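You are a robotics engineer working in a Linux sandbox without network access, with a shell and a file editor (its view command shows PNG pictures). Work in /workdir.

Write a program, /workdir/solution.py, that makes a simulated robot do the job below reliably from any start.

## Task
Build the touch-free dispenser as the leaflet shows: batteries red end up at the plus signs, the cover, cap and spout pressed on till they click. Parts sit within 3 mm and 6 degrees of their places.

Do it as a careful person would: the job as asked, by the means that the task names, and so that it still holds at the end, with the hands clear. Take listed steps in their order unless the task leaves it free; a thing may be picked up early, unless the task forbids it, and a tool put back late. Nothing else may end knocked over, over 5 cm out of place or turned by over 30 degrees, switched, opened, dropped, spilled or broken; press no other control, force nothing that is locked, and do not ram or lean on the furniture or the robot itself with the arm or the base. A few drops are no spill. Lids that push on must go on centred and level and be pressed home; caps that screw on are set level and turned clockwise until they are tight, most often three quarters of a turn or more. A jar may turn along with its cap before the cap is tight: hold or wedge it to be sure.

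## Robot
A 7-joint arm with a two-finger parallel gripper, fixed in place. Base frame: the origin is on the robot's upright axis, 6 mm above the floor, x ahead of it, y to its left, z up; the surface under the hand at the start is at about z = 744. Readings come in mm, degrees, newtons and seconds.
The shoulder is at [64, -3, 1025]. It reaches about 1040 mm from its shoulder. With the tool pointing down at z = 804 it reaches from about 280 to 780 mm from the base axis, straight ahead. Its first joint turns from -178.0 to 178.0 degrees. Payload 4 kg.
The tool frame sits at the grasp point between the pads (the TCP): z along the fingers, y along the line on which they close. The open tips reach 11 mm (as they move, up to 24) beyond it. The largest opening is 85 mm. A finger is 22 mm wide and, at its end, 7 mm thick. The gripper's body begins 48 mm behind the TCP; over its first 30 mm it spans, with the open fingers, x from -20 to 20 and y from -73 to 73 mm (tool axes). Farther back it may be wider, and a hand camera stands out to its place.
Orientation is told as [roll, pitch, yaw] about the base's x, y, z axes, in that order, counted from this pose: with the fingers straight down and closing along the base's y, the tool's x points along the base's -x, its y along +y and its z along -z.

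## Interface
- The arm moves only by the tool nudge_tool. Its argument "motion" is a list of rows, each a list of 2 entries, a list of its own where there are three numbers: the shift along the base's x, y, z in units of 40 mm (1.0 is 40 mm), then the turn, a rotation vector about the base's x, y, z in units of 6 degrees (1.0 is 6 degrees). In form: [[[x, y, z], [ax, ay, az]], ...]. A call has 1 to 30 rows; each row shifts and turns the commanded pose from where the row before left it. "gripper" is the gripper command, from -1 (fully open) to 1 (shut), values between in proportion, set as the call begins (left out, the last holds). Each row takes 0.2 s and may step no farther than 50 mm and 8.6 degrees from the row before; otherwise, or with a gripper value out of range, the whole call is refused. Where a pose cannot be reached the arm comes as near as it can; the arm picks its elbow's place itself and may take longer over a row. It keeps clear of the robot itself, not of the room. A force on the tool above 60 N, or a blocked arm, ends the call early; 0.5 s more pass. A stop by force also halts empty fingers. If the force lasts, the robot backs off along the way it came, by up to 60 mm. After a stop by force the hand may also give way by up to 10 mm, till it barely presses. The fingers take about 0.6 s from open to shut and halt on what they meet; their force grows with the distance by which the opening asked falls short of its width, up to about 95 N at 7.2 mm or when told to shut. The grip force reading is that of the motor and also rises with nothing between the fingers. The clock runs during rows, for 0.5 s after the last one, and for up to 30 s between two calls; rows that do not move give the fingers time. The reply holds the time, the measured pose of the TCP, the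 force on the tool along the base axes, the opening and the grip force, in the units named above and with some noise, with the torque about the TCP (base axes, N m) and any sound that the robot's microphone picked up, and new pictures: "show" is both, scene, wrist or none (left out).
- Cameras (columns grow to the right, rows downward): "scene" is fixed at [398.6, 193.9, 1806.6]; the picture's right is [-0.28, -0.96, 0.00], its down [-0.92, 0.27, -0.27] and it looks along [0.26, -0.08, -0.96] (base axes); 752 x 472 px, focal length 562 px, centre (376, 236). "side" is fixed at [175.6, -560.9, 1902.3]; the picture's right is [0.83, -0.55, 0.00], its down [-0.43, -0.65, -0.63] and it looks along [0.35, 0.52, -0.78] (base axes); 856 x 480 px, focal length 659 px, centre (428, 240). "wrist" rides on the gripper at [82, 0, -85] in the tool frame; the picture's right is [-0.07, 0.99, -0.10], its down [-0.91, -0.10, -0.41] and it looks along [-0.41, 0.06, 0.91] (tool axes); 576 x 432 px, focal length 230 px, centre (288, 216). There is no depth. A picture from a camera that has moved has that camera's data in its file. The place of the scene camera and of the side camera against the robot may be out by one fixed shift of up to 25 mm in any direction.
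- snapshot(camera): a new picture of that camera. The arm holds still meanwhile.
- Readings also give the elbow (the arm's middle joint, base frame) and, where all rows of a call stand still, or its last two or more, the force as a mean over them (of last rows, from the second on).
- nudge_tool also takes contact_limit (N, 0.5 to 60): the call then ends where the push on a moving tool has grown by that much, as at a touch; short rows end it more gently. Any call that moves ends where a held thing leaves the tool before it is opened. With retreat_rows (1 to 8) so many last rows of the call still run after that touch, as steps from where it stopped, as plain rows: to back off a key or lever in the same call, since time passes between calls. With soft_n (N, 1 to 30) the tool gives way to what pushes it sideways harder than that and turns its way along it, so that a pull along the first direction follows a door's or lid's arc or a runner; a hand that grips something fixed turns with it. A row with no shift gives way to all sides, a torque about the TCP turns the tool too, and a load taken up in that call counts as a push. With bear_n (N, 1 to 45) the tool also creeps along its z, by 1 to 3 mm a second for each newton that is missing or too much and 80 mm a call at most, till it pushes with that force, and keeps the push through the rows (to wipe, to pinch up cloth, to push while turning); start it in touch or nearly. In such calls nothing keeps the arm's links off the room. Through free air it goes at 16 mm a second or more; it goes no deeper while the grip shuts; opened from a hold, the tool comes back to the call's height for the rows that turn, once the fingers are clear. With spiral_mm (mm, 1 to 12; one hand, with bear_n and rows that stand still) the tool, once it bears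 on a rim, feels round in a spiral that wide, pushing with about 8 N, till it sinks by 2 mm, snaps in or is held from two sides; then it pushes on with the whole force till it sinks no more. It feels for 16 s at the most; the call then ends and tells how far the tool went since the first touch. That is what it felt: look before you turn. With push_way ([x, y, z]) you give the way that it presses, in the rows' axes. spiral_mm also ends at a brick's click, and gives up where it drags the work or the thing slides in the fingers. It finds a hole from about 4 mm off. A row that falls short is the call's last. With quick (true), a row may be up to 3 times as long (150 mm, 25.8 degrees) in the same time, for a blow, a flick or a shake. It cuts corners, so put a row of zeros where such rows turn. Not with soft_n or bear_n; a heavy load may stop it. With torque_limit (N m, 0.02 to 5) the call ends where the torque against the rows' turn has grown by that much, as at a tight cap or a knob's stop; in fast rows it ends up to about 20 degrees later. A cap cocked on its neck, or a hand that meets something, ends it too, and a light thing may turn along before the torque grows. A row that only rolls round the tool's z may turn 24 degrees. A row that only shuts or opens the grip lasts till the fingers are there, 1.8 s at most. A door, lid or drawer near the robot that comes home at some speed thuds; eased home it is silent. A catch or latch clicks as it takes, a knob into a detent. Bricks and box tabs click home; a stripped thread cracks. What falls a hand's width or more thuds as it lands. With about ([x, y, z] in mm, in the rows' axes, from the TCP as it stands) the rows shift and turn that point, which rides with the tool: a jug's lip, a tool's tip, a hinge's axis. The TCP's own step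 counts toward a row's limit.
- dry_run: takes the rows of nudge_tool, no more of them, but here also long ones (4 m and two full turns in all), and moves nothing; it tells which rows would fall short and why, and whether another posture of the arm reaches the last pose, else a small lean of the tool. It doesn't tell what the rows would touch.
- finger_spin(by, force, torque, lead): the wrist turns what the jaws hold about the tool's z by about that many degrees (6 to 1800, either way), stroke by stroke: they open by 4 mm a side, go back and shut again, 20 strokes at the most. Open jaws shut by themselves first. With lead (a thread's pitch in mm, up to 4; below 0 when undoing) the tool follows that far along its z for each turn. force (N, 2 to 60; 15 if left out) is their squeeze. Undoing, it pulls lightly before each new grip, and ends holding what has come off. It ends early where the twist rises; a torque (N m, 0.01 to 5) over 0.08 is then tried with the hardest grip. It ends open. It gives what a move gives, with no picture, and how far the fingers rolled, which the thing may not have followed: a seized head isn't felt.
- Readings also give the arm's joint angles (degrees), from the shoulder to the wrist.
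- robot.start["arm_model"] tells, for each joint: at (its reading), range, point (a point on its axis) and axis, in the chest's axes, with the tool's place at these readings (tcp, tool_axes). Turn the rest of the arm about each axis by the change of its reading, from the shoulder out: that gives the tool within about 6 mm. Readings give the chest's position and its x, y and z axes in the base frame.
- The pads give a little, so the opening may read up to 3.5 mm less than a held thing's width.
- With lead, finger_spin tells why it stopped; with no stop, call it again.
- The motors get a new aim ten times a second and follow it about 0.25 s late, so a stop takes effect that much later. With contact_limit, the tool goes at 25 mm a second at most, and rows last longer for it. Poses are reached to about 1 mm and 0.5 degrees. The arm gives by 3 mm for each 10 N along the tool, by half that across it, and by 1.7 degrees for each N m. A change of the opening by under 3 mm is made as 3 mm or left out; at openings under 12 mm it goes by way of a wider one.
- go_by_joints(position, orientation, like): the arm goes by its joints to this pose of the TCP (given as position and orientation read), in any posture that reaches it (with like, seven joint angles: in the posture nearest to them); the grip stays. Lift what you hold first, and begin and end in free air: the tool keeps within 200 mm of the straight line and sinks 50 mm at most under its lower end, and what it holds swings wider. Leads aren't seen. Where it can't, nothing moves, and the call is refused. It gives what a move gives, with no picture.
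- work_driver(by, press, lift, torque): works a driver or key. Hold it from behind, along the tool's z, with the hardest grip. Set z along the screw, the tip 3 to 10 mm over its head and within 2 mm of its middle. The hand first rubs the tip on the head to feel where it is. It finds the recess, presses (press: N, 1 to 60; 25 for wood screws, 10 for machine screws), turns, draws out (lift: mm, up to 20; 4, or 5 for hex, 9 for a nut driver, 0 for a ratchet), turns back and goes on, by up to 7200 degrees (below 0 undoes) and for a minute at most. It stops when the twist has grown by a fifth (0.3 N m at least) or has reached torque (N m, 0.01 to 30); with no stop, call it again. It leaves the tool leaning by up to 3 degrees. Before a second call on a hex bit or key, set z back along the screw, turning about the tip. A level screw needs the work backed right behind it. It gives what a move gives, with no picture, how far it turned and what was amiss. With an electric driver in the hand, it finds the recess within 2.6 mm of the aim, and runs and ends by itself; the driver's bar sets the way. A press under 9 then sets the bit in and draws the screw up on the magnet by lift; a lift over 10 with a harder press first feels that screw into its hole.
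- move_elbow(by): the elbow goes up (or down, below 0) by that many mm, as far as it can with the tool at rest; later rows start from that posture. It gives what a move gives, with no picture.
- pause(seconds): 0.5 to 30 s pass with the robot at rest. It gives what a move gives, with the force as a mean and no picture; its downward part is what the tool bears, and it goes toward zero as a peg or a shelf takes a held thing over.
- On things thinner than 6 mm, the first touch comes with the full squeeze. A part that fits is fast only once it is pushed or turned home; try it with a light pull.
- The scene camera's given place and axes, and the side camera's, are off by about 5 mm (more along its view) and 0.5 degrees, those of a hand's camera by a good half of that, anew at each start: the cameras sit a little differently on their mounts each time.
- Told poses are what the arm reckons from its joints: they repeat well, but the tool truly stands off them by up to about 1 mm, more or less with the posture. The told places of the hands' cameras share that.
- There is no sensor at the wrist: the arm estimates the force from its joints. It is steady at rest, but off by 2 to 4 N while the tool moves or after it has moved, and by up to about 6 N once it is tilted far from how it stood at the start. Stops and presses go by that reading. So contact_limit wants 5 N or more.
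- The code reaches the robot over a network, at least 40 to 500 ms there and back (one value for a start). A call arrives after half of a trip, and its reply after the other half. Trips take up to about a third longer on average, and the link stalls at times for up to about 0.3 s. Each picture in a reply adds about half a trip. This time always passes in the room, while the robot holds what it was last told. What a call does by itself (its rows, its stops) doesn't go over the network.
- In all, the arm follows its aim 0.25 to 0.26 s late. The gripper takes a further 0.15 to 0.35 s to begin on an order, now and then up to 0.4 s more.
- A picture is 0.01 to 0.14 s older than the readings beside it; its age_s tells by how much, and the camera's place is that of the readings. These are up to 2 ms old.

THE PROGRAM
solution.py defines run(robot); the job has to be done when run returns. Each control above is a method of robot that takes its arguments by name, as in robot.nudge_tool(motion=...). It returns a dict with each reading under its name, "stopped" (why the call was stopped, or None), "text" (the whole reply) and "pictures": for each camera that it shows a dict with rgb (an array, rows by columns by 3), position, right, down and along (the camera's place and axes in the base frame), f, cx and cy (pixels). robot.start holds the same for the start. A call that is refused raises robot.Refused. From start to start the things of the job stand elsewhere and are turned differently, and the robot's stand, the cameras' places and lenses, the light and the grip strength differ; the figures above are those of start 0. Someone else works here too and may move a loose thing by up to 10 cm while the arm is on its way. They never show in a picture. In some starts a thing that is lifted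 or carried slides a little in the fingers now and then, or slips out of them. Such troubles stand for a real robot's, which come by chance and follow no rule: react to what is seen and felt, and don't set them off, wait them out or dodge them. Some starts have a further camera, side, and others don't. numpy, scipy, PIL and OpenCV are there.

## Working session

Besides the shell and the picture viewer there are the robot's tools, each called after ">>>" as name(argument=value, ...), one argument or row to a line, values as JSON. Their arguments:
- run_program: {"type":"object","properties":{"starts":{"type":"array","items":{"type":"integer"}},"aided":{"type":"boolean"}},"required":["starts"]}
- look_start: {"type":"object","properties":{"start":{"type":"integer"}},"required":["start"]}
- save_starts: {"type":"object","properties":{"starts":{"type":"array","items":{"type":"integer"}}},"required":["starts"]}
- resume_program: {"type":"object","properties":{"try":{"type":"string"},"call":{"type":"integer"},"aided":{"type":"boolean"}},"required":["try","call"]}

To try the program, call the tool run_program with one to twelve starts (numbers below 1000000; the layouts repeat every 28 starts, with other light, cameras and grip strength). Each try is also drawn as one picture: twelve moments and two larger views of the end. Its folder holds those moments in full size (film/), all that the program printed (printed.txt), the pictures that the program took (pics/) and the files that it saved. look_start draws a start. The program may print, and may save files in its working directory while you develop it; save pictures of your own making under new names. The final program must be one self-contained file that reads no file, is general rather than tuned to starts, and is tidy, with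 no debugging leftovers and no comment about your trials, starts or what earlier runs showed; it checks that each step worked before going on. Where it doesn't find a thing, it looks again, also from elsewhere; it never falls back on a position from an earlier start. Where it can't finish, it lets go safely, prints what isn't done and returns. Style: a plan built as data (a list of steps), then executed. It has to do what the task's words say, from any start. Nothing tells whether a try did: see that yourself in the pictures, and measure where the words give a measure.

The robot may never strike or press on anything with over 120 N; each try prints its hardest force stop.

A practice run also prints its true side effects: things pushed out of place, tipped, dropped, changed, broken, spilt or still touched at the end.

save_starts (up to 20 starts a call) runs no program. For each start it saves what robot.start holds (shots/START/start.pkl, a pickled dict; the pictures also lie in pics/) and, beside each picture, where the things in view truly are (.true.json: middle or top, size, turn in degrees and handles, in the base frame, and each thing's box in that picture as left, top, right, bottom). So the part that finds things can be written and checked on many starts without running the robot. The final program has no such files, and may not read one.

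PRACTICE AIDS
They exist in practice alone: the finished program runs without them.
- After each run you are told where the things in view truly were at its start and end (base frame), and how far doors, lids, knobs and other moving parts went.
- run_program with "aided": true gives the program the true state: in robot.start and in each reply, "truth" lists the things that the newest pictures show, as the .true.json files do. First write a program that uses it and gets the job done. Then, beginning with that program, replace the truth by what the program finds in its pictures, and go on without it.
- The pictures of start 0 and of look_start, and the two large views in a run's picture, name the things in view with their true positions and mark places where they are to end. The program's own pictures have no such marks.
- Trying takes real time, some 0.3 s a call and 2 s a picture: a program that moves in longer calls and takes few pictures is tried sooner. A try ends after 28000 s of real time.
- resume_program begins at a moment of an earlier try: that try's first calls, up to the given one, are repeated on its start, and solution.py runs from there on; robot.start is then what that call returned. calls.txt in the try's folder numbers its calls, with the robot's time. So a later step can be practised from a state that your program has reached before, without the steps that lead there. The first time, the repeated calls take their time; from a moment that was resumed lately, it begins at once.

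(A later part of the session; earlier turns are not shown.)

```bash
cd /workdir && ls && cat mk.sh && wc -l src/*.py && cat src/50_bench.py
```

```text
dev
mk.sh
pics
runs
shots
solution.py
src
src_023
src_026
src_030
src_035
src_040
src_044
src_045
src_old1
src_old2
start0
v
#!/bin/sh
cd /workdir
if [ "$1" = final ]; then cat src/*.py | grep -v '#dev$' > solution.py; else cat src/*.py dev/hooks.py $1 > solution.py; fi
python -c "import ast;ast.parse(open('solution.py').read())"; wc -l solution.py
  199 src/10_geometry.py
   31 src/20_shapes.py
  114 src/25_things.py
  178 src/30_edges.py
  187 src/35_find.py
  200 src/40_arm.py
  131 src/45_grips.py
  402 src/50_bench.py
  418 src/60_build.py
 1860 total


# ------------------------------------------------ what is known of the bench

class Trouble(Exception):
    """Something did not go as it should."""


class Impasse(Trouble):
    """Trouble that another try would not mend."""


class Part:
    """A part with its last seen body and, once it is fitted, its step.

    A lost one may have fallen, too. An elusive one was missed in a picture, and then found in the same place.
    """

    def __init__(self, kind, body):
        self.kind, self.body, self.step = kind, body, None
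        self.lost, self.fallen, self.elusive = True, False, False


def overlaps(body, others):
    return any(other.shape.distance(moved(inverse(other.pose), middle_of(body)) / other.scale) < 3 for other in others)


def distance_between(one, other):
    """How far two bodies are apart; negative if one reaches into the other."""
    return min(body.shape.distance(moved(inverse(body.pose) @ pose, shape.edges[:, :3] * scale) / body.scale).min()
               for body, (shape, pose, scale) in ((one, other), (other, one)))


def distinct(sightings, tilt):
    """The sightings, less each whose body is near an earlier one's and tilted from it by no more than so much."""
    kept = []
    for found, body in sightings:
        if not any(norm(middle_of(body) - middle_of(other)) < 25
                   and angle_between(body.pose[:3, 2], other.pose[:3, 2]) <= tilt for _, other in kept):
            kept.append(Sighting(found, body))
    return kept


class Bench:
    """Finds the base, the tray and the parts, and keeps track of them, in the hand too."""

    SURE, DOUBTFUL, FAINT = 0.66, 0.5, 0.33

    def __init__(self, arm):
        self.arm, self.floor, self.parts = arm, ROUGH_FLOOR, []
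        self.base = self.tray = self.peg = self.held = self.grip = self.width = None

    @property
    def scale(self):
        return self.base.scale

    def seat(self, step):
        """The body of a step's part when it is home."""
        return Body(step.kind.shape, self.base.pose @ placed(step.seat, step.seat[:3, 3] * self.scale), self.scale)

    def carried(self):
        return self.held.body._replace(pose=self.arm.pose @ inverse(self.grip))

    def loose(self):
        return [part for part in self.parts if not (part.step or part.lost or part is self.held)]

    def bodies(self, *but):
        """The base, the tray, its rim, and the parts that rest in known places."""
        return ([self.base, self.tray, self.tray._replace(shape=TRAY_RIM)]
                + [self.seat(part.step) for part in self.parts if part.step and part not in but]
                + [part.body for part in self.loose() if part not in but])

    def solid_for(self, part):
        """The bodies that a loose part cannot reach into; batteries stand in the tray's holes."""
        return [body for body in self.bodies(part) if not (body.shape is TRAY and part.kind.shape is BATTERY)]

    def takes_peg(self, shape, attitude):
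        """Whether a part in this attitude is put down on the tray's peg."""
        return shape is SPOUT and attitude[2, 2] > 0.9 and self.peg is not None

    def settled(self, body):
        """A part that has been put down, once it is let go: on its peg, the spout sags towards its arm."""
        if self.takes_peg(body.shape, body.pose):
            erect = upright(*moved(self.tray.pose, self.peg), heading(body.pose[:, 0]))
            return body._replace(pose=erect @ about((0, 0, PEG / 2), turn(x=SAG)))
        return body

    def ceiling(self):
        """A height that is clear of everything."""
        return max(self.floor + 105, *(corners_of(body)[:, 2].max() for body in self.bodies())) + 20

    def hang(self, tool):
        """How far below the TCP the fingers and what they hold reach."""
        if not self.held:
            return 30.0
        return max(30.0, tool[2, 3] - corners_of(self.held.body._replace(pose=tool @ inverse(self.grip)))[:, 2].min())

    def feel_held(self):
        """Makes sure that the held part, if any, still keeps the fingers apart."""
        part = self.held
        if part:
            part.body = self.carried()
            if self.arm.gap < self.width - 3.3:
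                part.lost, part.fallen, self.held = True, True, None
                raise Trouble(f"the {part.kind.name} is not in the fingers")

    def go(self, tool):
        """Takes the hand, and what it holds, over everything to a pose."""
        arrived = self.arm.travel(tool, self.ceiling() + max(self.hang(tool), self.hang(self.arm.pose)))
        self.feel_held()
        if not arrived:
            raise Trouble("the arm was stopped on its way")

    def look(self):
        """A wrist picture; it also tells how the held part, if any, sits in the fingers."""
        view = self.arm.look()
        self.feel_held()
        if self.held:
            body = find_held(self.carried(), self.arm.pose, self.arm.gap, view, self.bodies())
            old = self.carried(); ch = (body.pose - old.pose)[:3, 3]; note(' held' if norm(ch) < 1.5 else ' SLID', merit(body, [view], self.bodies()), ch, rotation_between(old.pose, body.pose), truth_error(self.held.kind, body), self.arm.gap); keep(view, body)  #dev
            self.grip = inverse(body.pose) @ self.arm.pose
            view.riders.append(self.carried())
        return view

    def look_at(self, point, distance, twist=0.0, tilt=0.0, slant=12.0):
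        """Takes a picture of a point, seen at a slant to the fingers, which stay clear of everything."""
        arm = self.arm
        tool = hand_pose(point, arm.easy_yaw(point) + twist)
        tool = about(point, turn(*np.cross(arm.outward(point), (0, 0, tilt)))) @ tool
        for further in range(0, 200, 10):
            pose = arm.within_reach(tool @ shift(*-arm.camera - (distance + further) * turn(y=-slant)[:3, 2]), point)
            if pose[2, 3] > self.ceiling() + self.hang(pose) - 10:
                break
        self.go(pose)
        return self.look()

    def look_round(self, point, distance=250):
        """Pictures of a place on the bench from three sides."""
        point = np.r_[point[:2], self.floor + 30]
        return [self.look_at(point, distance + more, twist) for more, twist in ((0, -70), (60, 0), (0, 70))]

    def wide_views(self):
        """Pictures of the whole bench: those at hand first, then new ones from other places."""
        arm = self.arm
        yield from arm.fixed_views()
        for bearing in (0, 35, -35):
            point = arm.shoulder + moved(turn(z=bearing), arm.facing) * 480
            arm.travel(hand_pose(np.r_[point[:2], self.floor + 380], arm.easy_yaw(point)), self.floor + 300)
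            yield arm.look()
            yield from arm.fixed_views()

    def rough_place(self, shape, scales):
        """A large thing's rough place, from the fixed cameras or else from the hand's."""
        for view in self.wide_views():
            middle = view.on_level(view.centre, self.floor)
            best = find([Body(shape, upright(*middle), scale) for scale in scales], [view], 480, 360,
                        (10, 10, 0.1, 0.1, 0.1, 5, 0.03), cell=3.0, number=3)[0]
            if best.merit > self.SURE:
                return best.body
        raise Trouble("the base or the tray is nowhere to be seen")

    def survey(self):
        """Finds everything, and tells which battery wells bear a plus sign."""
        self.base = self.rough_place(BASE, (0.95, 1.0, 1.05))
        self.tray = self.rough_place(TRAY, (self.scale,))
        self.parts = [Part(kind, self.tray) for kind in KINDS.values()
                      for _ in range(len(WELLS) if kind.shape is BATTERY else 1)]
        self.arm.unwind(self.floor + 340)
        views = self.measure_base()
        tray_views = self.look_round(middle_of(self.tray))
        self.calibrate([self.base] * len(views + tray_views), views + tray_views)
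        self.search(tray_views)
        patch = np.array(list(itertools.product(range(-5, 6), range(-3, 4), [0])))
        signs = [moved(self.base.pose, (patch + (x, SIGN_Y, DECK)) * self.scale) for x in WELLS]
        reds = [[likeness(view.colours(view.pixels(sign)), "red").mean() for view in views] for sign in signs]
        note('signs', np.median(reds, 1))  #dev
        return [np.median(red) > 0.14 for red in reds]

    def measure_base(self):
        """Measures the base from all round; gives the pictures."""
        views = [self.look_at(middle_of(self.base), 310)]
        guesses = [self.base._replace(scale=self.scale * factor) for factor in (0.96, 1, 1.04)]
        self.base = find(guesses, views, 150, 90, (10, 10, 0.1, 0.1, 0.1, 5, 0.04), cell=1.5, number=2)[0].body
        deck = moved(self.base.pose, (0, -10, DECK))
        views += [self.look_at(deck, 200, twist, tilt) for twist, tilt in ((-90, 0), (0, 32), (90, 0), (0, -10))]
        guides = [find([self.base], [view], 30, 4, (6, 6, 10, 0.1, 0.1, 2), number=2)[0].body for view in views]
        self.calibrate(guides, views, checked=views)
        return views

    def calibrate(self, guides, views, checked=()):
        """Takes the kit's size, the bench's height and the camera's seat from pictures of the base."""
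        base, mount = fit_mount(guides, views)
        for view in views:
            view.mount = mount
        note('calib', mount[:3, 3], rotation_between(np.eye(4), mount), base.pose[:3, 3], base.scale, [support(base, [view]) for view in views], true_floor())  #dev
        if any(support(base, [view], within=1.5) < self.SURE for view in checked):
            raise Trouble("the base could not be measured")
        self.arm.mount, self.floor = mount, base.pose[2, 3]
        self.base = self.levelled(base)

    def levelled(self, body):
        return body._replace(pose=upright(*body.pose[:2, 3], self.floor, heading(body.pose[:, 0])))

    def sight_base(self, view):
        """The base as one close picture shows it, or None if it is not where it was."""
        base = fit_pose(self.base, [view], (2, 2, 0.7, 0.15, 0.15, 1), self.bodies()[1:])
        if support(base, [view], self.bodies()[1:]) < 0.7: note('LOW base', support(base, [view], self.bodies()[1:]))  #dev
        if support(base, [view], self.bodies()[1:]) < 0.58:
            return None
        self.base = self.levelled(base)
        return base

    def follow_base(self, views):
        """Takes up a slight shift of the base, which may slide along with a part that is pushed into it."""
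        others = self.bodies()[1:]
        found, base = find([self.base], views, 20, 16, (3, 3, 0.1, 0.1, 0.1, 2), others, number=3)[0]
        if found > max(self.DOUBTFUL, merit(self.base, views, others)) + 0.1:
            note(' FOLLOW', found, merit(self.base, views, others), (base.pose - self.base.pose)[:3, 3], rotation_between(self.base.pose, base.pose))  #dev
            self.base = self.levelled(base)

    def sight_host(self, step, view):
        """How far the fitted part that a step's part goes onto stands aside in the play of its own seat."""
        for part in self.parts:
            if part.kind.shape is step.host:
                seat, others = self.seat(part.step), self.bodies(part)
                body = fit_pose(seat, [view], (0.7, 0.7, 0.3, 0.2, 0.2, 1), others, (3, 2, 1.5))
                top = (0, 0, seat.shape.height)
                note(' host', support(body, [view], others), moved(body.pose, top) - moved(seat.pose, top))  #dev
                if support(body, [view], others) > self.DOUBTFUL:
                    return (moved(body.pose, top) - moved(seat.pose, top))[:2]
        return None

    def find_base(self):
        """Finds the base again, from one side after another."""
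        last = self.base
        for distance, twist in ((310, 0), (330, -70), (330, 70), (430, 0)):
            view = self.look_at(middle_of(last), distance, twist)
            for sighting in find([last], [view], 170, 360, (10, 10, 0.1, 0.1, 0.1, 5), cell=2.0, number=3):
                self.base = self.levelled(sighting.body)
                if self.sight_base(view):
                    return
            self.base = last
        raise Trouble("the base is nowhere to be seen")

    def search(self, views, step=None):
        """Finds the tray in pictures of it and the lost parts on it; then the others, or those that a step needs."""
        guess = self.levelled(self.tray)._replace(scale=self.scale)
        rough = find([guess], views, 130, 360, (10, 10, 0.1, 0.1, 0.1, 5), cell=2.0, number=4)[0].body
        self.tray = max((fit_pose(adjusted(rough, (x, y, 0, 0, 0, yaw)), views, (3, 3, 0.1, 0.1, 0.1, 2))
                         for x, y, yaw in itertools.product((0, -4, 4), (0, -4, 4), (0, 180))),
                        key=lambda tray: support(tray, views))
        self.check(views)
        for number, part in itertools.product((8, 30), self.parts):
            if part.lost and not part.fallen:
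                best = self.seek(part, views, middle_of(self.tray), 170, [TRAY_FLOOR], part.kind.stances, number)[0]
                if best.merit > self.SURE:
                    self.record(part, best.body)
        for part in self.parts:
            if part.lost and (step is None or part.kind is step.kind):
                self.hunt(part, step)

    def seek(self, part, views, point, radius, levels, attitudes, number):
        """Sightings of a part round a point, resting on one of the levels in one of the attitudes; the best first."""
        others, sightings = self.bodies(part), []
        for level, attitude in itertools.product(levels, attitudes):
            sweep = part.kind.sweep(attitude)
            guess = resting(part.kind.shape, self.scale, np.r_[point[:2], self.floor + level * self.scale], attitude)
            sightings += find([guess], views, radius, sweep, (4, 4, 1, 2, 2, 8 if sweep else 0.01), others,
                              number=number)
        sightings = [sighting for sighting in sightings if not overlaps(sighting.body, self.solid_for(part))]
        sightings = sorted(sightings, key=lambda sighting: -sighting.merit) or [Sighting(0, part.body)]
        note('seek', part.kind.name, sightings[0].merit, truth_error(part.kind, sightings[0].body))  #dev
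        return sightings

    def seek_fallen(self, part, step, views, point, radius, hints=()):
        """Sightings of a part that may lie or lean in any way round a point, in its seat too; the likeliest first.

        The grille's plain underside fits wherever its top does, so it is held to be upright more readily.
        """
        def gap(body):
            return min(corners_of(body)[:, 2].min() - self.floor,
                       *(distance_between(body, other) for other in self.solid_for(part)))

        def doubt(sighting):
            favour = (0.1 if part.kind.shape is GRILLE else 0.015) * sighting.body.pose[2, 2]
            return norm((middle_of(sighting.body) - point)[:2]) / 1500 - favour - sighting.merit

        others = self.bodies(part)
        level = self.seek(part, views, point, radius, [2, 14, DECK], part.kind.stances + part.kind.falls, 5)
        guesses = [body for _, body in distinct(sorted(level, key=doubt), 30) if -12 < gap(body) < 16]
        sightings = [Sighting(found, body) for guess in [*hints, *guesses][:8]
                     for found, body in find_leaning(guess, views, others) if -4 < gap(body) < 6
                     and sum(view.shows(corners_of(body), others).mean() for view in views) > 1.4]
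        if step and norm((middle_of(self.seat(step)) - point)[:2]) < radius:
            sightings.append(self.in_seat(part, step, views))
        return sorted(sightings, key=doubt)

    def hunt(self, part, step):
        """Seeks a part round where it was last, then all over the bench. Each find is checked from close by."""
        arm = self.arm
        places = [middle_of(body) for body in (part.body, self.base, self.tray)]
        places += [arm.shoulder + moved(turn(z=bearing), arm.facing) * 430 for bearing in (-35, 0, 35)]
        best = Sighting(0, None)
        for number, place in enumerate(places):
            for found, body in distinct(self.seek_fallen(part, step, self.look_round(place), place, 230), 180)[:3]:
                if found > max(self.FAINT, best.merit - 0.1):
                    spot = middle_of(body)
                    close = self.seek_fallen(part, step, self.look_round(spot, 190), spot, 50, [body])
                    if close: note('EXAMINE', part.kind.name, middle_of(close[0].body), [30], close[0].merit, truth_error(part.kind, close[0].body), angle_between(close[0].body.pose[:3, 2], (0, 0, 1)), found)  #dev
                    best = max([best, *close[:1]], key=lambda sighting: sighting.merit)
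            if best.merit > self.SURE + 0.1 - 0.03 * number:
                self.record(part, best.body)
                return

    def record(self, part, body):
        """Notes where a part rests. An upright spout also tells where on the tray its peg is."""
        if part.lost:
            part.elusive = norm((body.pose - part.body.pose)[:3, 3]) < 3
        part.body, part.lost = body, False
        if body.shape is SPOUT and body.pose[2, 2] > 0.98 and body.pose[2, 3] < self.floor + 10:
            self.peg = moved(inverse(self.tray.pose), moved(body.pose, (0, 0, PEG / 2)) - (0, 0, PEG / 2))

    def check(self, views):
        """Marks as lost each loose part that should show well in the pictures but does not; tells if any."""
        loose = self.loose()
        for part in loose:
            others, corners = self.bodies(part), corners_of(part.body)
            good = [view for view in views
                    if view.shows(corners, others).mean() > 0.7 and norm(corners - view.eye).min() > 110]
            if good:
                body = fit_pose(part.body, good, (1, 1, 0.5, 0.5, 0.5, 1), others, (2.5, 1.5))
                found = merit(body, good, others, expected=True)
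                part.lost = found < (self.DOUBTFUL if len(good) > 1 else self.FAINT)
                if len(good) > 1 and found > self.SURE:
                    self.record(part, body)
                if found < 0.45: note('LOW', part.kind.name, found, truth_error(part.kind, part.body)); keep(good[-1], body)  #dev
        return any(part.lost for part in loose)

    def sight_loose(self, part, views):
        """Measures a loose part anew. It is lost if the last picture should show it but does not."""
        others, slack = self.bodies(part), 2 / len(views)
        spread = (slack, slack, 0.4 * len(views) - 0.2, 0.3, 0.3, 3 if part.kind.sweep(part.body.pose) else 0.01)
        nudges = [((*aside, 0, 0, 0, 0), 0.1 * any(aside)) for aside in itertools.product((0, -4, 4), repeat=2)]
        body, view = explain(part.body, views, others, None, spread, nudges).body, views[-1]
        hidden = view.share_unhidden(body, others) <= 0.5
        note(' look', merit(body, [view], others, True), middle_of(body) - middle_of(part.body), truth_error(part.kind, body), 'HIDDEN' * int(hidden))  #dev
        if merit(body, [view], others, expected=True) > self.DOUBTFUL:
            self.record(part, body)
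        elif not (hidden or part.elusive):
            part.lost = True
            raise Trouble(f"the {part.kind.name} is not where it was")

    def in_seat(self, part, step, views, felt=False):
        """A sighting of a part in its seat. Less evidence will do for its being home if it was felt to go home."""
        self.follow_base(views)
        found, body = find_seated(self.seat(step), step.stroke, views, self.bodies(part), 0.08 + 0.2 * felt)
        seat = self.seat(step); keep(views[-1], body); note(' seated', found, (body.pose - seat.pose)[:3, 3], rotation_between(seat.pose, body.pose), truth_error(part.kind, seat), felt)  #dev
        return Sighting(found + 0.2 * felt, body)

    def sight_seated(self, part, step, felt):
        """A part as it shows in its seat, seen from three more sides unless all is well; None if it does not show."""
        found, body = self.in_seat(part, step, [self.look()], felt)
        if (felt or step.tight) and found > self.SURE and self.is_home(body, step):
            return body
        seat = self.seat(step)
        top = np.r_[seat.pose[:2, 3], corners_of(seat)[:, 2].max()]
        views = [self.look_at(top, 190, twist, slant=25) for twist in (-80, 0, 80)]
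        found, body = self.in_seat(part, step, views, felt)
        return body if found > self.SURE - 0.1 else None

    def turned(self, body, step):
        """By how many degrees a body is turned in its seat."""
        return abs(rotation_between(self.seat(step).pose, body.pose)[2]) if step.kind.turns < ROUND else 0.0

    def is_home(self, body, step):
        seat = self.seat(step)
        return (body is not None and norm((body.pose - seat.pose)[:3, 3]) < 2.2 and self.turned(body, step) < 5.5
                and angle_between(body.pose[:3, 2], seat.pose[:3, 2]) < 4)

    def is_wedged(self, body, step):
        """Whether a part sits so deep in a friction fit that the base would come along if it were lifted."""
        offset = (body.pose - self.seat(step).pose)[:3, 3]
        return step.tight and not step.clicks and norm(offset[:2]) < 6 and offset[2] < step.tight * self.scale + 2

    def free_spot(self):
        """The roomiest place on the bare bench near the tray and in easy reach."""
        arm, cell, count = self.arm, 2.0, 301
        between = (middle_of(self.base) + middle_of(self.tray)) / 2
        centre = np.r_[(between - 120 * arm.outward(between))[:2], self.floor]
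        points = level_grid(centre, cell, count)
        apart = np.min([body.shape.distance(moved(inverse(body.pose), points) / body.scale)
                        for body in self.bodies()], 0)
        bare = np.zeros((count, count), bool)
        for twist in (-50, 50):
            bare |= bare_surface(self.look_at(centre, 340, twist), points, (apart > 20) & (apart < 70))
        room = cv2.distanceTransform(np.pad(bare & (apart > 0), 1).astype(np.uint8), cv2.DIST_L2, 3)[1:-1, 1:-1] * cell
        ease = np.minimum(room, 100) - apart / 10 - np.abs(norm((points - arm.shoulder)[..., :2]) - 480) / 10
        best = np.unravel_index(ease.argmax(), ease.shape)
        note('spot', points[best], room[best], apart[best])  #dev
        if room[best] < 55:
            raise Trouble("there is no room to put anything down")
        return points[best]
```

```bash
cd /workdir && cat src/60_build.py
```

```text
# ------------------------------------------------------------------ building

Move = namedtuple("Move", "cost grip width pick target")


def cheapest(grips):
    """The best of the grips, as a move from its first stop to its last."""
    if not len(grips.costs):
        return Move(np.inf, None, None, None, None)
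    grip, width, cost, stops = (field[grips.costs.argmin()] for field in grips)
    return Move(cost, grip, width, stops[0], stops[-1] @ inverse(grip))


def backed_off(tool, body, width, distance):
    """A hand drawn back along its fingers till their tips are so far short of a body."""
    return tool @ shift(z=moved(inverse(tool), corners_of(body))[:, 2].min() - tip_reach(width) - distance)


class Builder:
    """Carries out the steps."""

    FIRM, HARDEST = 30.0, 52.0

    def __init__(self, bench):
        self.arm, self.bench, self.misses = bench.arm, bench, 0

    def fitting(self, part, grips, body, lift=LIFT, play=PICK_PLAY, slants=(0,), without=(), turns=None):
        room = Room(body, self.bench.floor, self.bench.bodies(part, *without))
        return fitting(self.arm, grips, turns or part.kind.turns, slants, body, room, lift, play)

    def grips_now(self, part, without=()):
        """The grips that the hand can take on a part as it is, or the one that it has."""
        bench = self.bench
        if bench.held:
            return Grips(*(np.array([field]) for field in (bench.grip, bench.width, 0.0, [self.arm.pose])))
        slants = (0, -4, 4, -8, 8, -12, 12) if part.kind.turns == 2 else (0,)
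        return self.fitting(part, grips_of(part.kind, bench.scale), part.body, slants=slants, without=without)

    def stages(self, part, *attitudes):
        """A part put down on a free spot, or an upright spout on its peg, sagging or not; turned every way."""
        bench = self.bench
        if bench.takes_peg(part.kind.shape, attitudes[0]):
            peg = moved(bench.tray.pose, bench.peg)
            erect = [Body(SPOUT, upright(*peg, yaw), bench.scale) for yaw in range(0, 360, 20)]
            return erect + [bench.settled(body) for body in erect]
        spot = bench.free_spot()
        return [resting(part.kind.shape, bench.scale, spot, turn(z=yaw) @ attitude)
                for attitude in attitudes for yaw in range(0, max(part.kind.sweep(attitude), 1), 30)]

    def by_way_of(self, stages, part, first, onward):
        """The best move to a stage with one of the first grips, counting the onward grip from there too."""
        moves = [cheapest(self.fitting(part, first, stage)) for stage in stages]
        more = [cheapest(self.fitting(part, onward, self.bench.settled(stage))).cost for stage in stages]
        return min((move._replace(cost=move.cost + cost) for move, cost in zip(moves, more)),
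                   key=lambda move: move.cost)

    def next_move(self, part, step):
        """Which part to move next and how, and whether that takes it home.

        If it has toppled, or no good grip serves both where it is and at its seat, it is put down elsewhere
        to be gripped anew. If it is hemmed in, a neighbour is put aside first.
        """
        seat, lift, every = self.bench.seat(step), step.stroke + HOVER, grips_of(part.kind, self.bench.scale)
        toppled = angle_between(part.body.pose[:3, 2], seat.pose[:3, 2]) > 45
        first = self.grips_now(part)
        direct = cheapest(self.fitting(part, first, seat, lift, RELEASE_PLAY))
        last = self.fitting(part, every, seat, lift, RELEASE_PLAY)
        detour = cheapest(last).cost + 5
        if direct.cost < detour and not toppled:
            return part, direct, True
        options = [(direct.cost + 30 * toppled, part, direct)]
        if len(first.costs):
            stages = self.stages(part, seat.pose)
            move = self.by_way_of(stages, part, first, last)
            options.append((move.cost, part, move))
            if toppled and move.cost > 20:
                move = self.way_onto_side(part, first, self.fitting(part, every, stages[0], turns=12))
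                options.append((move.cost + detour, part, move))
        other = self.in_the_way(part) if cheapest(first).cost > 8 else None
        if other:
            move = self.way_aside(other)
            options.append((move.cost + detour, other, move))
        cost, mover, move = min(options, key=lambda option: option[0])
        if not np.isfinite(cost):
            raise Trouble(f"the {part.kind.name} cannot be gripped")
        return mover, move, move is direct

    def way_onto_side(self, part, first, righting):
        """A move that lays a toppled part ready for one of the righting grips, or else just out in the open."""
        side, nearest = part.kind.falls[0], part.kind.rest_nearest(part.body.pose)
        stages = self.stages(part, side) if nearest is side else self.stages(part, side, nearest)
        move = self.by_way_of(stages, part, first, righting)
        return move if np.isfinite(move.cost) else self.way_aside(part, toll=40)

    def in_the_way(self, part):
        """The loose neighbour that hinders gripping a part most and can itself be gripped, if any."""
        neighbours = {other for other in self.bench.loose() if other is not part and other.kind.shape is not SPOUT
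                      and norm(middle_of(other.body) - middle_of(part.body)) < 160}
        alone, worst, most = cheapest(self.grips_now(part, without=neighbours)).cost, None, 0.5
        for other in neighbours if np.isfinite(alone) else ():
            hindrance = cheapest(self.grips_now(part, without=neighbours - {other})).cost - alone
            hindrance = min(hindrance, 20) - cheapest(self.grips_now(other)).cost / 10
            if hindrance > most:
                worst, most = other, hindrance
        return worst

    def way_aside(self, part, attitudes=(), toll=0):
        """The best move that puts a part down elsewhere, in one of the attitudes or else about the same way up."""
        grips, stages = self.grips_now(part), self.stages(part, *attitudes or [part.kind.rest_nearest(part.body.pose)])
        move = min((cheapest(self.fitting(part, grips, stage)) for stage in stages), key=lambda move: move.cost)
        return move._replace(cost=move.cost + toll)

    def approach(self, part, move, wary):
        """Comes down to a part in two stages, looking each time; gives the pose for gripping it."""
        arm, bench = self.arm, self.bench
        grip = inverse(part.body.pose) @ move.pick
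        near = backed_off(move.pick, part.body, move.width, 18)
        arm.set_gap(FULLY_OPEN)
        bench.go(arm.within_reach(shift(z=max(bench.ceiling() + 22 - near[2, 3], 0)) @ near, spare=5))
        far = bench.look()
        bench.sight_loose(part, [far])
        if wary and bench.check([far]):
            raise Trouble(f"something near the {part.kind.name} is not where it was")
        arm.set_gap(move.width + PICK_PLAY)
        arm.line(arm.within_reach(backed_off(part.body.pose @ grip, part.body, move.width, 18), spare=5), pace=15)
        bench.sight_loose(part, [far, bench.look()])
        return part.body.pose @ grip

    def pick(self, part, move, wary):
        """Grips a part, a thin-walled one more gently, and lifts it."""
        arm, bench = self.arm, self.bench
        tool = self.approach(part, move, wary)
        arm.line(tool, pace=5, contact_limit=arm.TOUCH)
        note(' down', (arm.pose - tool)[:3, 3], bool(arm.reply['stopped']))  #dev
        if arm.pose[2, 3] - tool[2, 3] > 2:
            part.lost = True
            raise Trouble(f"the fingers met something beside the {part.kind.name}")
        error = (inverse(tool) @ arm.pose)[:3, 3] * (1, 0, 1)
        arm.set_gap(move.width - 4.5)
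        note(' grip', arm.gap - move.width, arm.reply['gripper_force'], arm.force)  #dev
        if arm.squeeze < (28 if part.kind.mouth else 42):
            arm.set_gap(move.width - 7.7)
            note(' grip', arm.gap - move.width, arm.reply['gripper_force'], arm.force)  #dev
        bench.held, bench.grip, bench.width, self.misses = part, move.grip @ shift(*error), move.width, 0
        bench.feel_held()
        arm.line(shift(z=LIFT) @ arm.aim, pace=6)
        note(' lift', arm.force)  #dev
        bench.feel_held()

    def carry(self, pose):
        """Carries the held part over everything and down to a pose, looking at it twice; gives the last picture."""
        arm, bench, grip = self.arm, self.bench, self.bench.grip
        for go, height in ((bench.go, 25), (arm.line, 0)):
            go(arm.within_reach(shift(z=height) @ pose @ bench.grip, spare=4))
            view = bench.look()
            before, after = arm.pose @ inverse(grip), bench.carried().pose
            axes = slice(2 if bench.held.kind.turns == ROUND else 0, 3)
            if angle_between(before.T[axes, :3], after.T[axes, :3]).max() > 5 or norm((after - before)[:2, 3]) > 5:
                raise Trouble(f"the {bench.held.kind.name} has shifted in the fingers")
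        return view

    def release(self):
        arm, bench, part = self.arm, self.bench, self.bench.held
        part.body, bench.held = bench.carried(), None
        arm.set_gap(bench.width + RELEASE_PLAY)
        arm.line(arm.within_reach(backed_off(arm.aim, part.body, bench.width, 20), spare=4))

    def put_down(self, target):
        arm, bench, part = self.arm, self.bench, self.bench.held
        self.carry(shift(z=25) @ target)
        if bench.takes_peg(part.kind.shape, target):
            self.enter(placed(target, moved(bench.tray.pose, bench.peg)), PEG)
        else:
            arm.line(shift(z=12) @ target @ bench.grip)
            self.lower(target)
        self.release()
        part.body = bench.settled(part.body)

    def proud(self, home):
        """How far the held part is above a pose."""
        return (self.arm.pose - home @ self.bench.grip)[2, 3]

    def lower(self, home):
        """Lowers the held part till it rests on something, at a pose or before."""
        arm = self.arm
        for depth in (3.5, 9):
            if depth < 5 or self.proud(home) < -2:
                arm.sink(arm.pose[2, 3] - self.proud(home) - depth)
        self.bench.feel_held()

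    def line_up(self, home, stroke):
        """Brings the held part's foot just over the mouth of its seat."""
        arm, bench = self.arm, self.bench
        corners = corners_of(bench.held.body._replace(pose=home))
        foot = moved(inverse(home), np.r_[home[:2, 3], corners[:, 2].min()])
        arm.line(shift(z=stroke + 3) @ home @ bench.grip, pace=5, still=1, contact_limit=arm.TOUCH)
        for _ in range(4):
            point = moved(bench.carried().pose, foot)
            error = (moved(home, foot) - point) * (1, 1, 0)
            note(' align', error[:2], rotation_between(bench.carried().pose, home))  #dev
            if norm(error) < 0.3:
                break
            arm.trim(point, 0.8 * error)

    def wriggle(self, home):
        """Twists a round part to and fro under a light push. A host that has play then slips under its middle."""
        arm = self.arm
        poses = []
        for phase in np.linspace(0, np.pi, 17)[1:]:
            sway = 1.5 * np.sin(phase) * np.array([np.cos(3 * phase), np.sin(3 * phase)])
            poses.append(shift(*sway) @ about(home[:3, 3], turn(z=10 * np.sin(4 * phase))) @ arm.aim)
        arm.follow(poses, bear_n=5, push_way=[0, 0, -1])
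        note(' WRIGGLE', self.proud(home), arm.reply['stopped'], arm.force, (arm.pose - home @ self.bench.grip)[:2, 3])  #dev
        self.bench.feel_held()

    def dab(self, home, stroke):
        """Feels for the mouth of a seat by light touches in widening rings; dragged, a slim part swings in the pads."""
        arm = self.arm
        spots = [radius * turn(z=360 * number / count)[:2, 0]
                 for radius, count in ((0, 1), (1.4, 6), (2.7, 12)) for number in range(count)]
        for spot in spots:
            self.line_up(shift(*spot) @ home, stroke)
            arm.sink(arm.pose[2, 3] - 10, pace=1)
            note(' dab', spot, self.proud(home) - stroke, bool(arm.reply['stopped']))  #dev
            self.bench.feel_held()
            if not stroke - 5 < self.proud(home) < stroke + 2.5:
                break

    def enter(self, home, stroke, tight=0, wobbly=False):
        """Lowers the held part gently as far as it should go freely, feeling round for the way if it catches."""
        arm, bench = self.arm, self.bench
        stroke, free = stroke * bench.scale, tight * bench.scale + 3
        if bench.held.kind.shape is BATTERY:
            self.dab(home, stroke)
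        else:
            self.line_up(home, stroke)
        self.lower(home)
        note(' in', self.proud(home), 'of', stroke, bool(arm.reply['stopped']), arm.force, arm.clicks)  #dev
        for _ in range(2):
            if wobbly and max(free, stroke / 2) < self.proud(home) < stroke + 8:
                self.wriggle(home)
        before = stroke + 12
        while free < self.proud(home) < before - 5:
            before = self.proud(home)
            arm.follow([], still=2, bear_n=10, spiral_mm=3, push_way=[0, 0, -1])
            note(' SPIRAL', self.proud(home), arm.reply['stopped'], arm.force, (arm.pose - home @ self.bench.grip)[:2, 3])  #dev
            bench.feel_held()
        if self.proud(home) > max(free, stroke / 2):
            arm.line(shift(z=stroke + 8 - min(self.proud(home), stroke)) @ arm.aim, pace=5)
            self.misses += 1
            raise Trouble(f"the {bench.held.kind.name} does not go in")

    def insert(self, step, target):
        """Takes the held part into its seat and lets go of it; tells whether it was felt or heard to go home."""
        arm, bench = self.arm, self.bench
        seat, clicks = inverse(bench.base.pose) @ target, arm.clicks
        view = self.carry(shift(z=step.stroke + HOVER) @ target)
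        base = bench.sight_base(view)
        if base is None:
            bench.find_base()
            raise Trouble("the base is not where it was")
        aside = bench.sight_host(step, view)
        home = base.pose @ seat if aside is None else shift(*aside) @ bench.base.pose @ seat
        self.enter(home, step.stroke, step.tight, wobbly=step.host is TANK)
        felt = abs(self.proud(home)) < 2
        if step.tight:
            force, goal = (self.HARDEST, -4) if step.clicks else (min(0.7 * arm.squeeze, self.FIRM), 0.5)
            arm.bear_down(force, lambda: arm.clicks > clicks or self.proud(home) < goal, home @ bench.grip)
        self.release()
        return arm.clicks > clicks if step.tight else felt

    def set_tips_on(self, part, step, body):
        """Rests the fingertips on a part, seen as this body in its seat, and tips it upright if it leans.

        The camera keeps the part's front in sight. Gives the hand's pose for when the part is home.
        """
        arm, bench, seat = self.arm, self.bench, self.bench.seat(step)
        gap = part.kind.mouth * bench.scale
        crown = (0, 0, seat.shape.height * seat.scale if seat.pose[2, 2] > 0 else 0)
        top, goal = moved(body.pose, crown), moved(seat.pose, crown)
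        lean = rotation_between(seat.pose, body.pose) * (1, 1, 0)
        lean, above = lean * (norm(lean) > 3), top + (0, 0, 20)
        tools = [hand_pose(above + (0, 0, tip_reach(gap)), yaw) for yaw in range(0, 360, 15)]
        tools = shift(z=-20) @ np.array([arm.within_reach(about(above, turn(*lean)) @ tool, above) for tool in tools])
        homes = about(goal, turn(*-lean)) @ shift(*goal - top) @ tools
        crowding = Room(seat, bench.floor, bench.bodies(part)).crowding(homes, gap + 3, 0)
        best = (arm.strain(tools) + crowding.clip(0, 50) + ramp(tools[:, :3, 0] @ seat.pose[:3, 1], 0, 0.5)).argmin()
        tool, home = tools[best], arm.within_reach(homes[best], goal, spare=5)
        arm.set_gap(gap)
        bench.go(shift(z=20) @ tool)
        if lean.any():
            arm.line(shift(z=-5) @ tool, pace=3)
            arm.line(placed(home, np.r_[home[:2, 3], arm.aim[2, 3]]), pace=1)
        else:
            arm.sink(tool[2, 3] - 4)
        note(' PRESS', arm.pose[2, 3] - home[2, 3], top - goal, lean)  #dev
        return home

    def press(self, part, step, body):
        """Presses a part into its seat with the fingertips; tells whether it was felt or heard to go home.

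        The spout may swivel under them, so it is watched.
        """
        def done():
            if arm.clicks > clicks or arm.pose[2, 3] < home[2, 3] - 5:
                return True
            return body.shape is SPOUT and bench.turned(bench.in_seat(part, step, [arm.picture()]).body, step) > 4

        arm, bench, clicks = self.arm, self.bench, self.arm.clicks
        home = self.set_tips_on(part, step, body)
        arm.bear_down(self.HARDEST if step.tight else self.FIRM, done, home)
        level = abs(arm.pose[2, 3] - home[2, 3]) < 2
        arm.line(shift(z=20) @ arm.aim)
        return arm.clicks > clicks if step.clicks else level

    def confirm(self, part, step, felt):
        """Makes sure that a part is home, pressing on it if need be.

        A catch counts only once it is heard. It holds the part as it stands, so a turned one is not pressed.
        """
        bench = self.bench
        body = bench.sight_seated(part, step, felt)
        home = felt if step.tight else bench.is_home(body, step)
        if not home and (felt if body is None else not step.clicks or bench.turned(body, step) < 3):
            felt = self.press(part, step, body or bench.seat(step))
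            body = bench.sight_seated(part, step, felt)
            home = felt or not step.clicks and bench.is_home(body, step)
        if not home:
            part.body, part.lost = body or part.body, body is None
            jammed = body and bench.is_wedged(body, step)
            raise (Impasse if jammed else Trouble)(f"the {part.kind.name} is not in its place")
        if step.clicks and not bench.is_home(body, step):
            print(f"{step.name}: it has clicked, but does not look square in its place")
        part.step = step

    def choose(self, step):
        """The loose part that suits a step best. A fallen one goes first, as it may lie in the way."""
        seat = self.bench.seat(step)
        loose = [part for part in self.bench.loose() if part.kind is step.kind]
        if not loose:
            raise Impasse(f"no {step.kind.name} is to be found")
        return max(loose, key=lambda part: part.body.pose[:3, 2] @ seat.pose[:3, 2] + 1.5 * part.fallen)

    def rise(self):
        """Takes the empty hand straight up, over everything, and opens it."""
        arm = self.arm
        arm.travel(arm.within_reach(placed(arm.aim, np.r_[arm.aim[:2, 3], self.bench.ceiling() + 30])), 0)
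        arm.set_gap(FULLY_OPEN)

    def attempt(self, step):
        """Moves one part once; tells whether the step is done. One that keeps missing its seat is gripped anew."""
        bench = self.bench
        if self.misses >= 2:
            self.let_go()
        astray = any(part.lost for part in bench.parts) and not bench.held
        if astray:
            self.rise()
            bench.search(bench.look_round(middle_of(bench.tray)), step)
        part = bench.held or self.choose(step)
        if not bench.held and bench.is_wedged(part.body, step):
            self.confirm(part, step, felt=False)
            return True
        part, move, home = self.next_move(part, step)
        note('==', step.name, part.kind.name, move.cost, home, 'lean', angle_between(move.pick[:3, 2], (0, 0, -1)), 'w', move.width, 't', self.arm.reply['t'])  #dev
        if not bench.held:
            self.pick(part, move, wary=not astray)
        if home:
            self.confirm(part, step, self.insert(step, move.target))
        else:
            self.put_down(move.target)
        return home

    def let_go(self):
        """Puts down whatever is held: as it hangs if that can be done, else in any way that it can lie."""
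        part, self.misses = self.bench.held, 0
        if part:
            moves = (self.way_aside(part, attitudes) for attitudes in ((), part.kind.falls))
            target = next((move.target for move in moves if np.isfinite(move.cost)), None)
            if target is None:
                raise Trouble(f"the {part.kind.name} cannot be put down")
            self.put_down(target)
        return True

    def withdraw(self):
        """Takes the hand up and back, clear of everything."""
        arm, bench = self.arm, self.bench
        point = np.r_[(arm.shoulder + 400 * arm.facing)[:2], bench.floor + 340]
        return arm.travel(hand_pose(point, arm.easy_yaw(point)), bench.floor + 260)


def persist(robot, name, action, tries):
    """Repeats an action till it gives a result; None if it never does."""
    for _ in range(tries):
        try:
            result = action()
        except (Trouble, robot.Refused) as trouble:
            print(f"{name}: {trouble}")
            note('TROUBLE', trouble)  #dev
            if isinstance(trouble, Impasse):
                break
            continue
        if result:
            return result
    return None


def run(robot):
    bench = Bench(Arm(robot))
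    builder = Builder(bench)
    plus_signs = persist(robot, "survey", bench.survey, 3)
    plan = plan_for(plus_signs or [True] * len(WELLS))
    while plus_signs and plan and persist(robot, plan[0].name, lambda: builder.attempt(plan[0]), 12):
        plan.pop(0)
    persist(robot, "letting go", builder.let_go, 3)
    persist(robot, "withdrawing", builder.withdraw, 2)
    print("Not done: " + ", ".join(step.name for step in plan) if plan else "The dispenser is built.")
```

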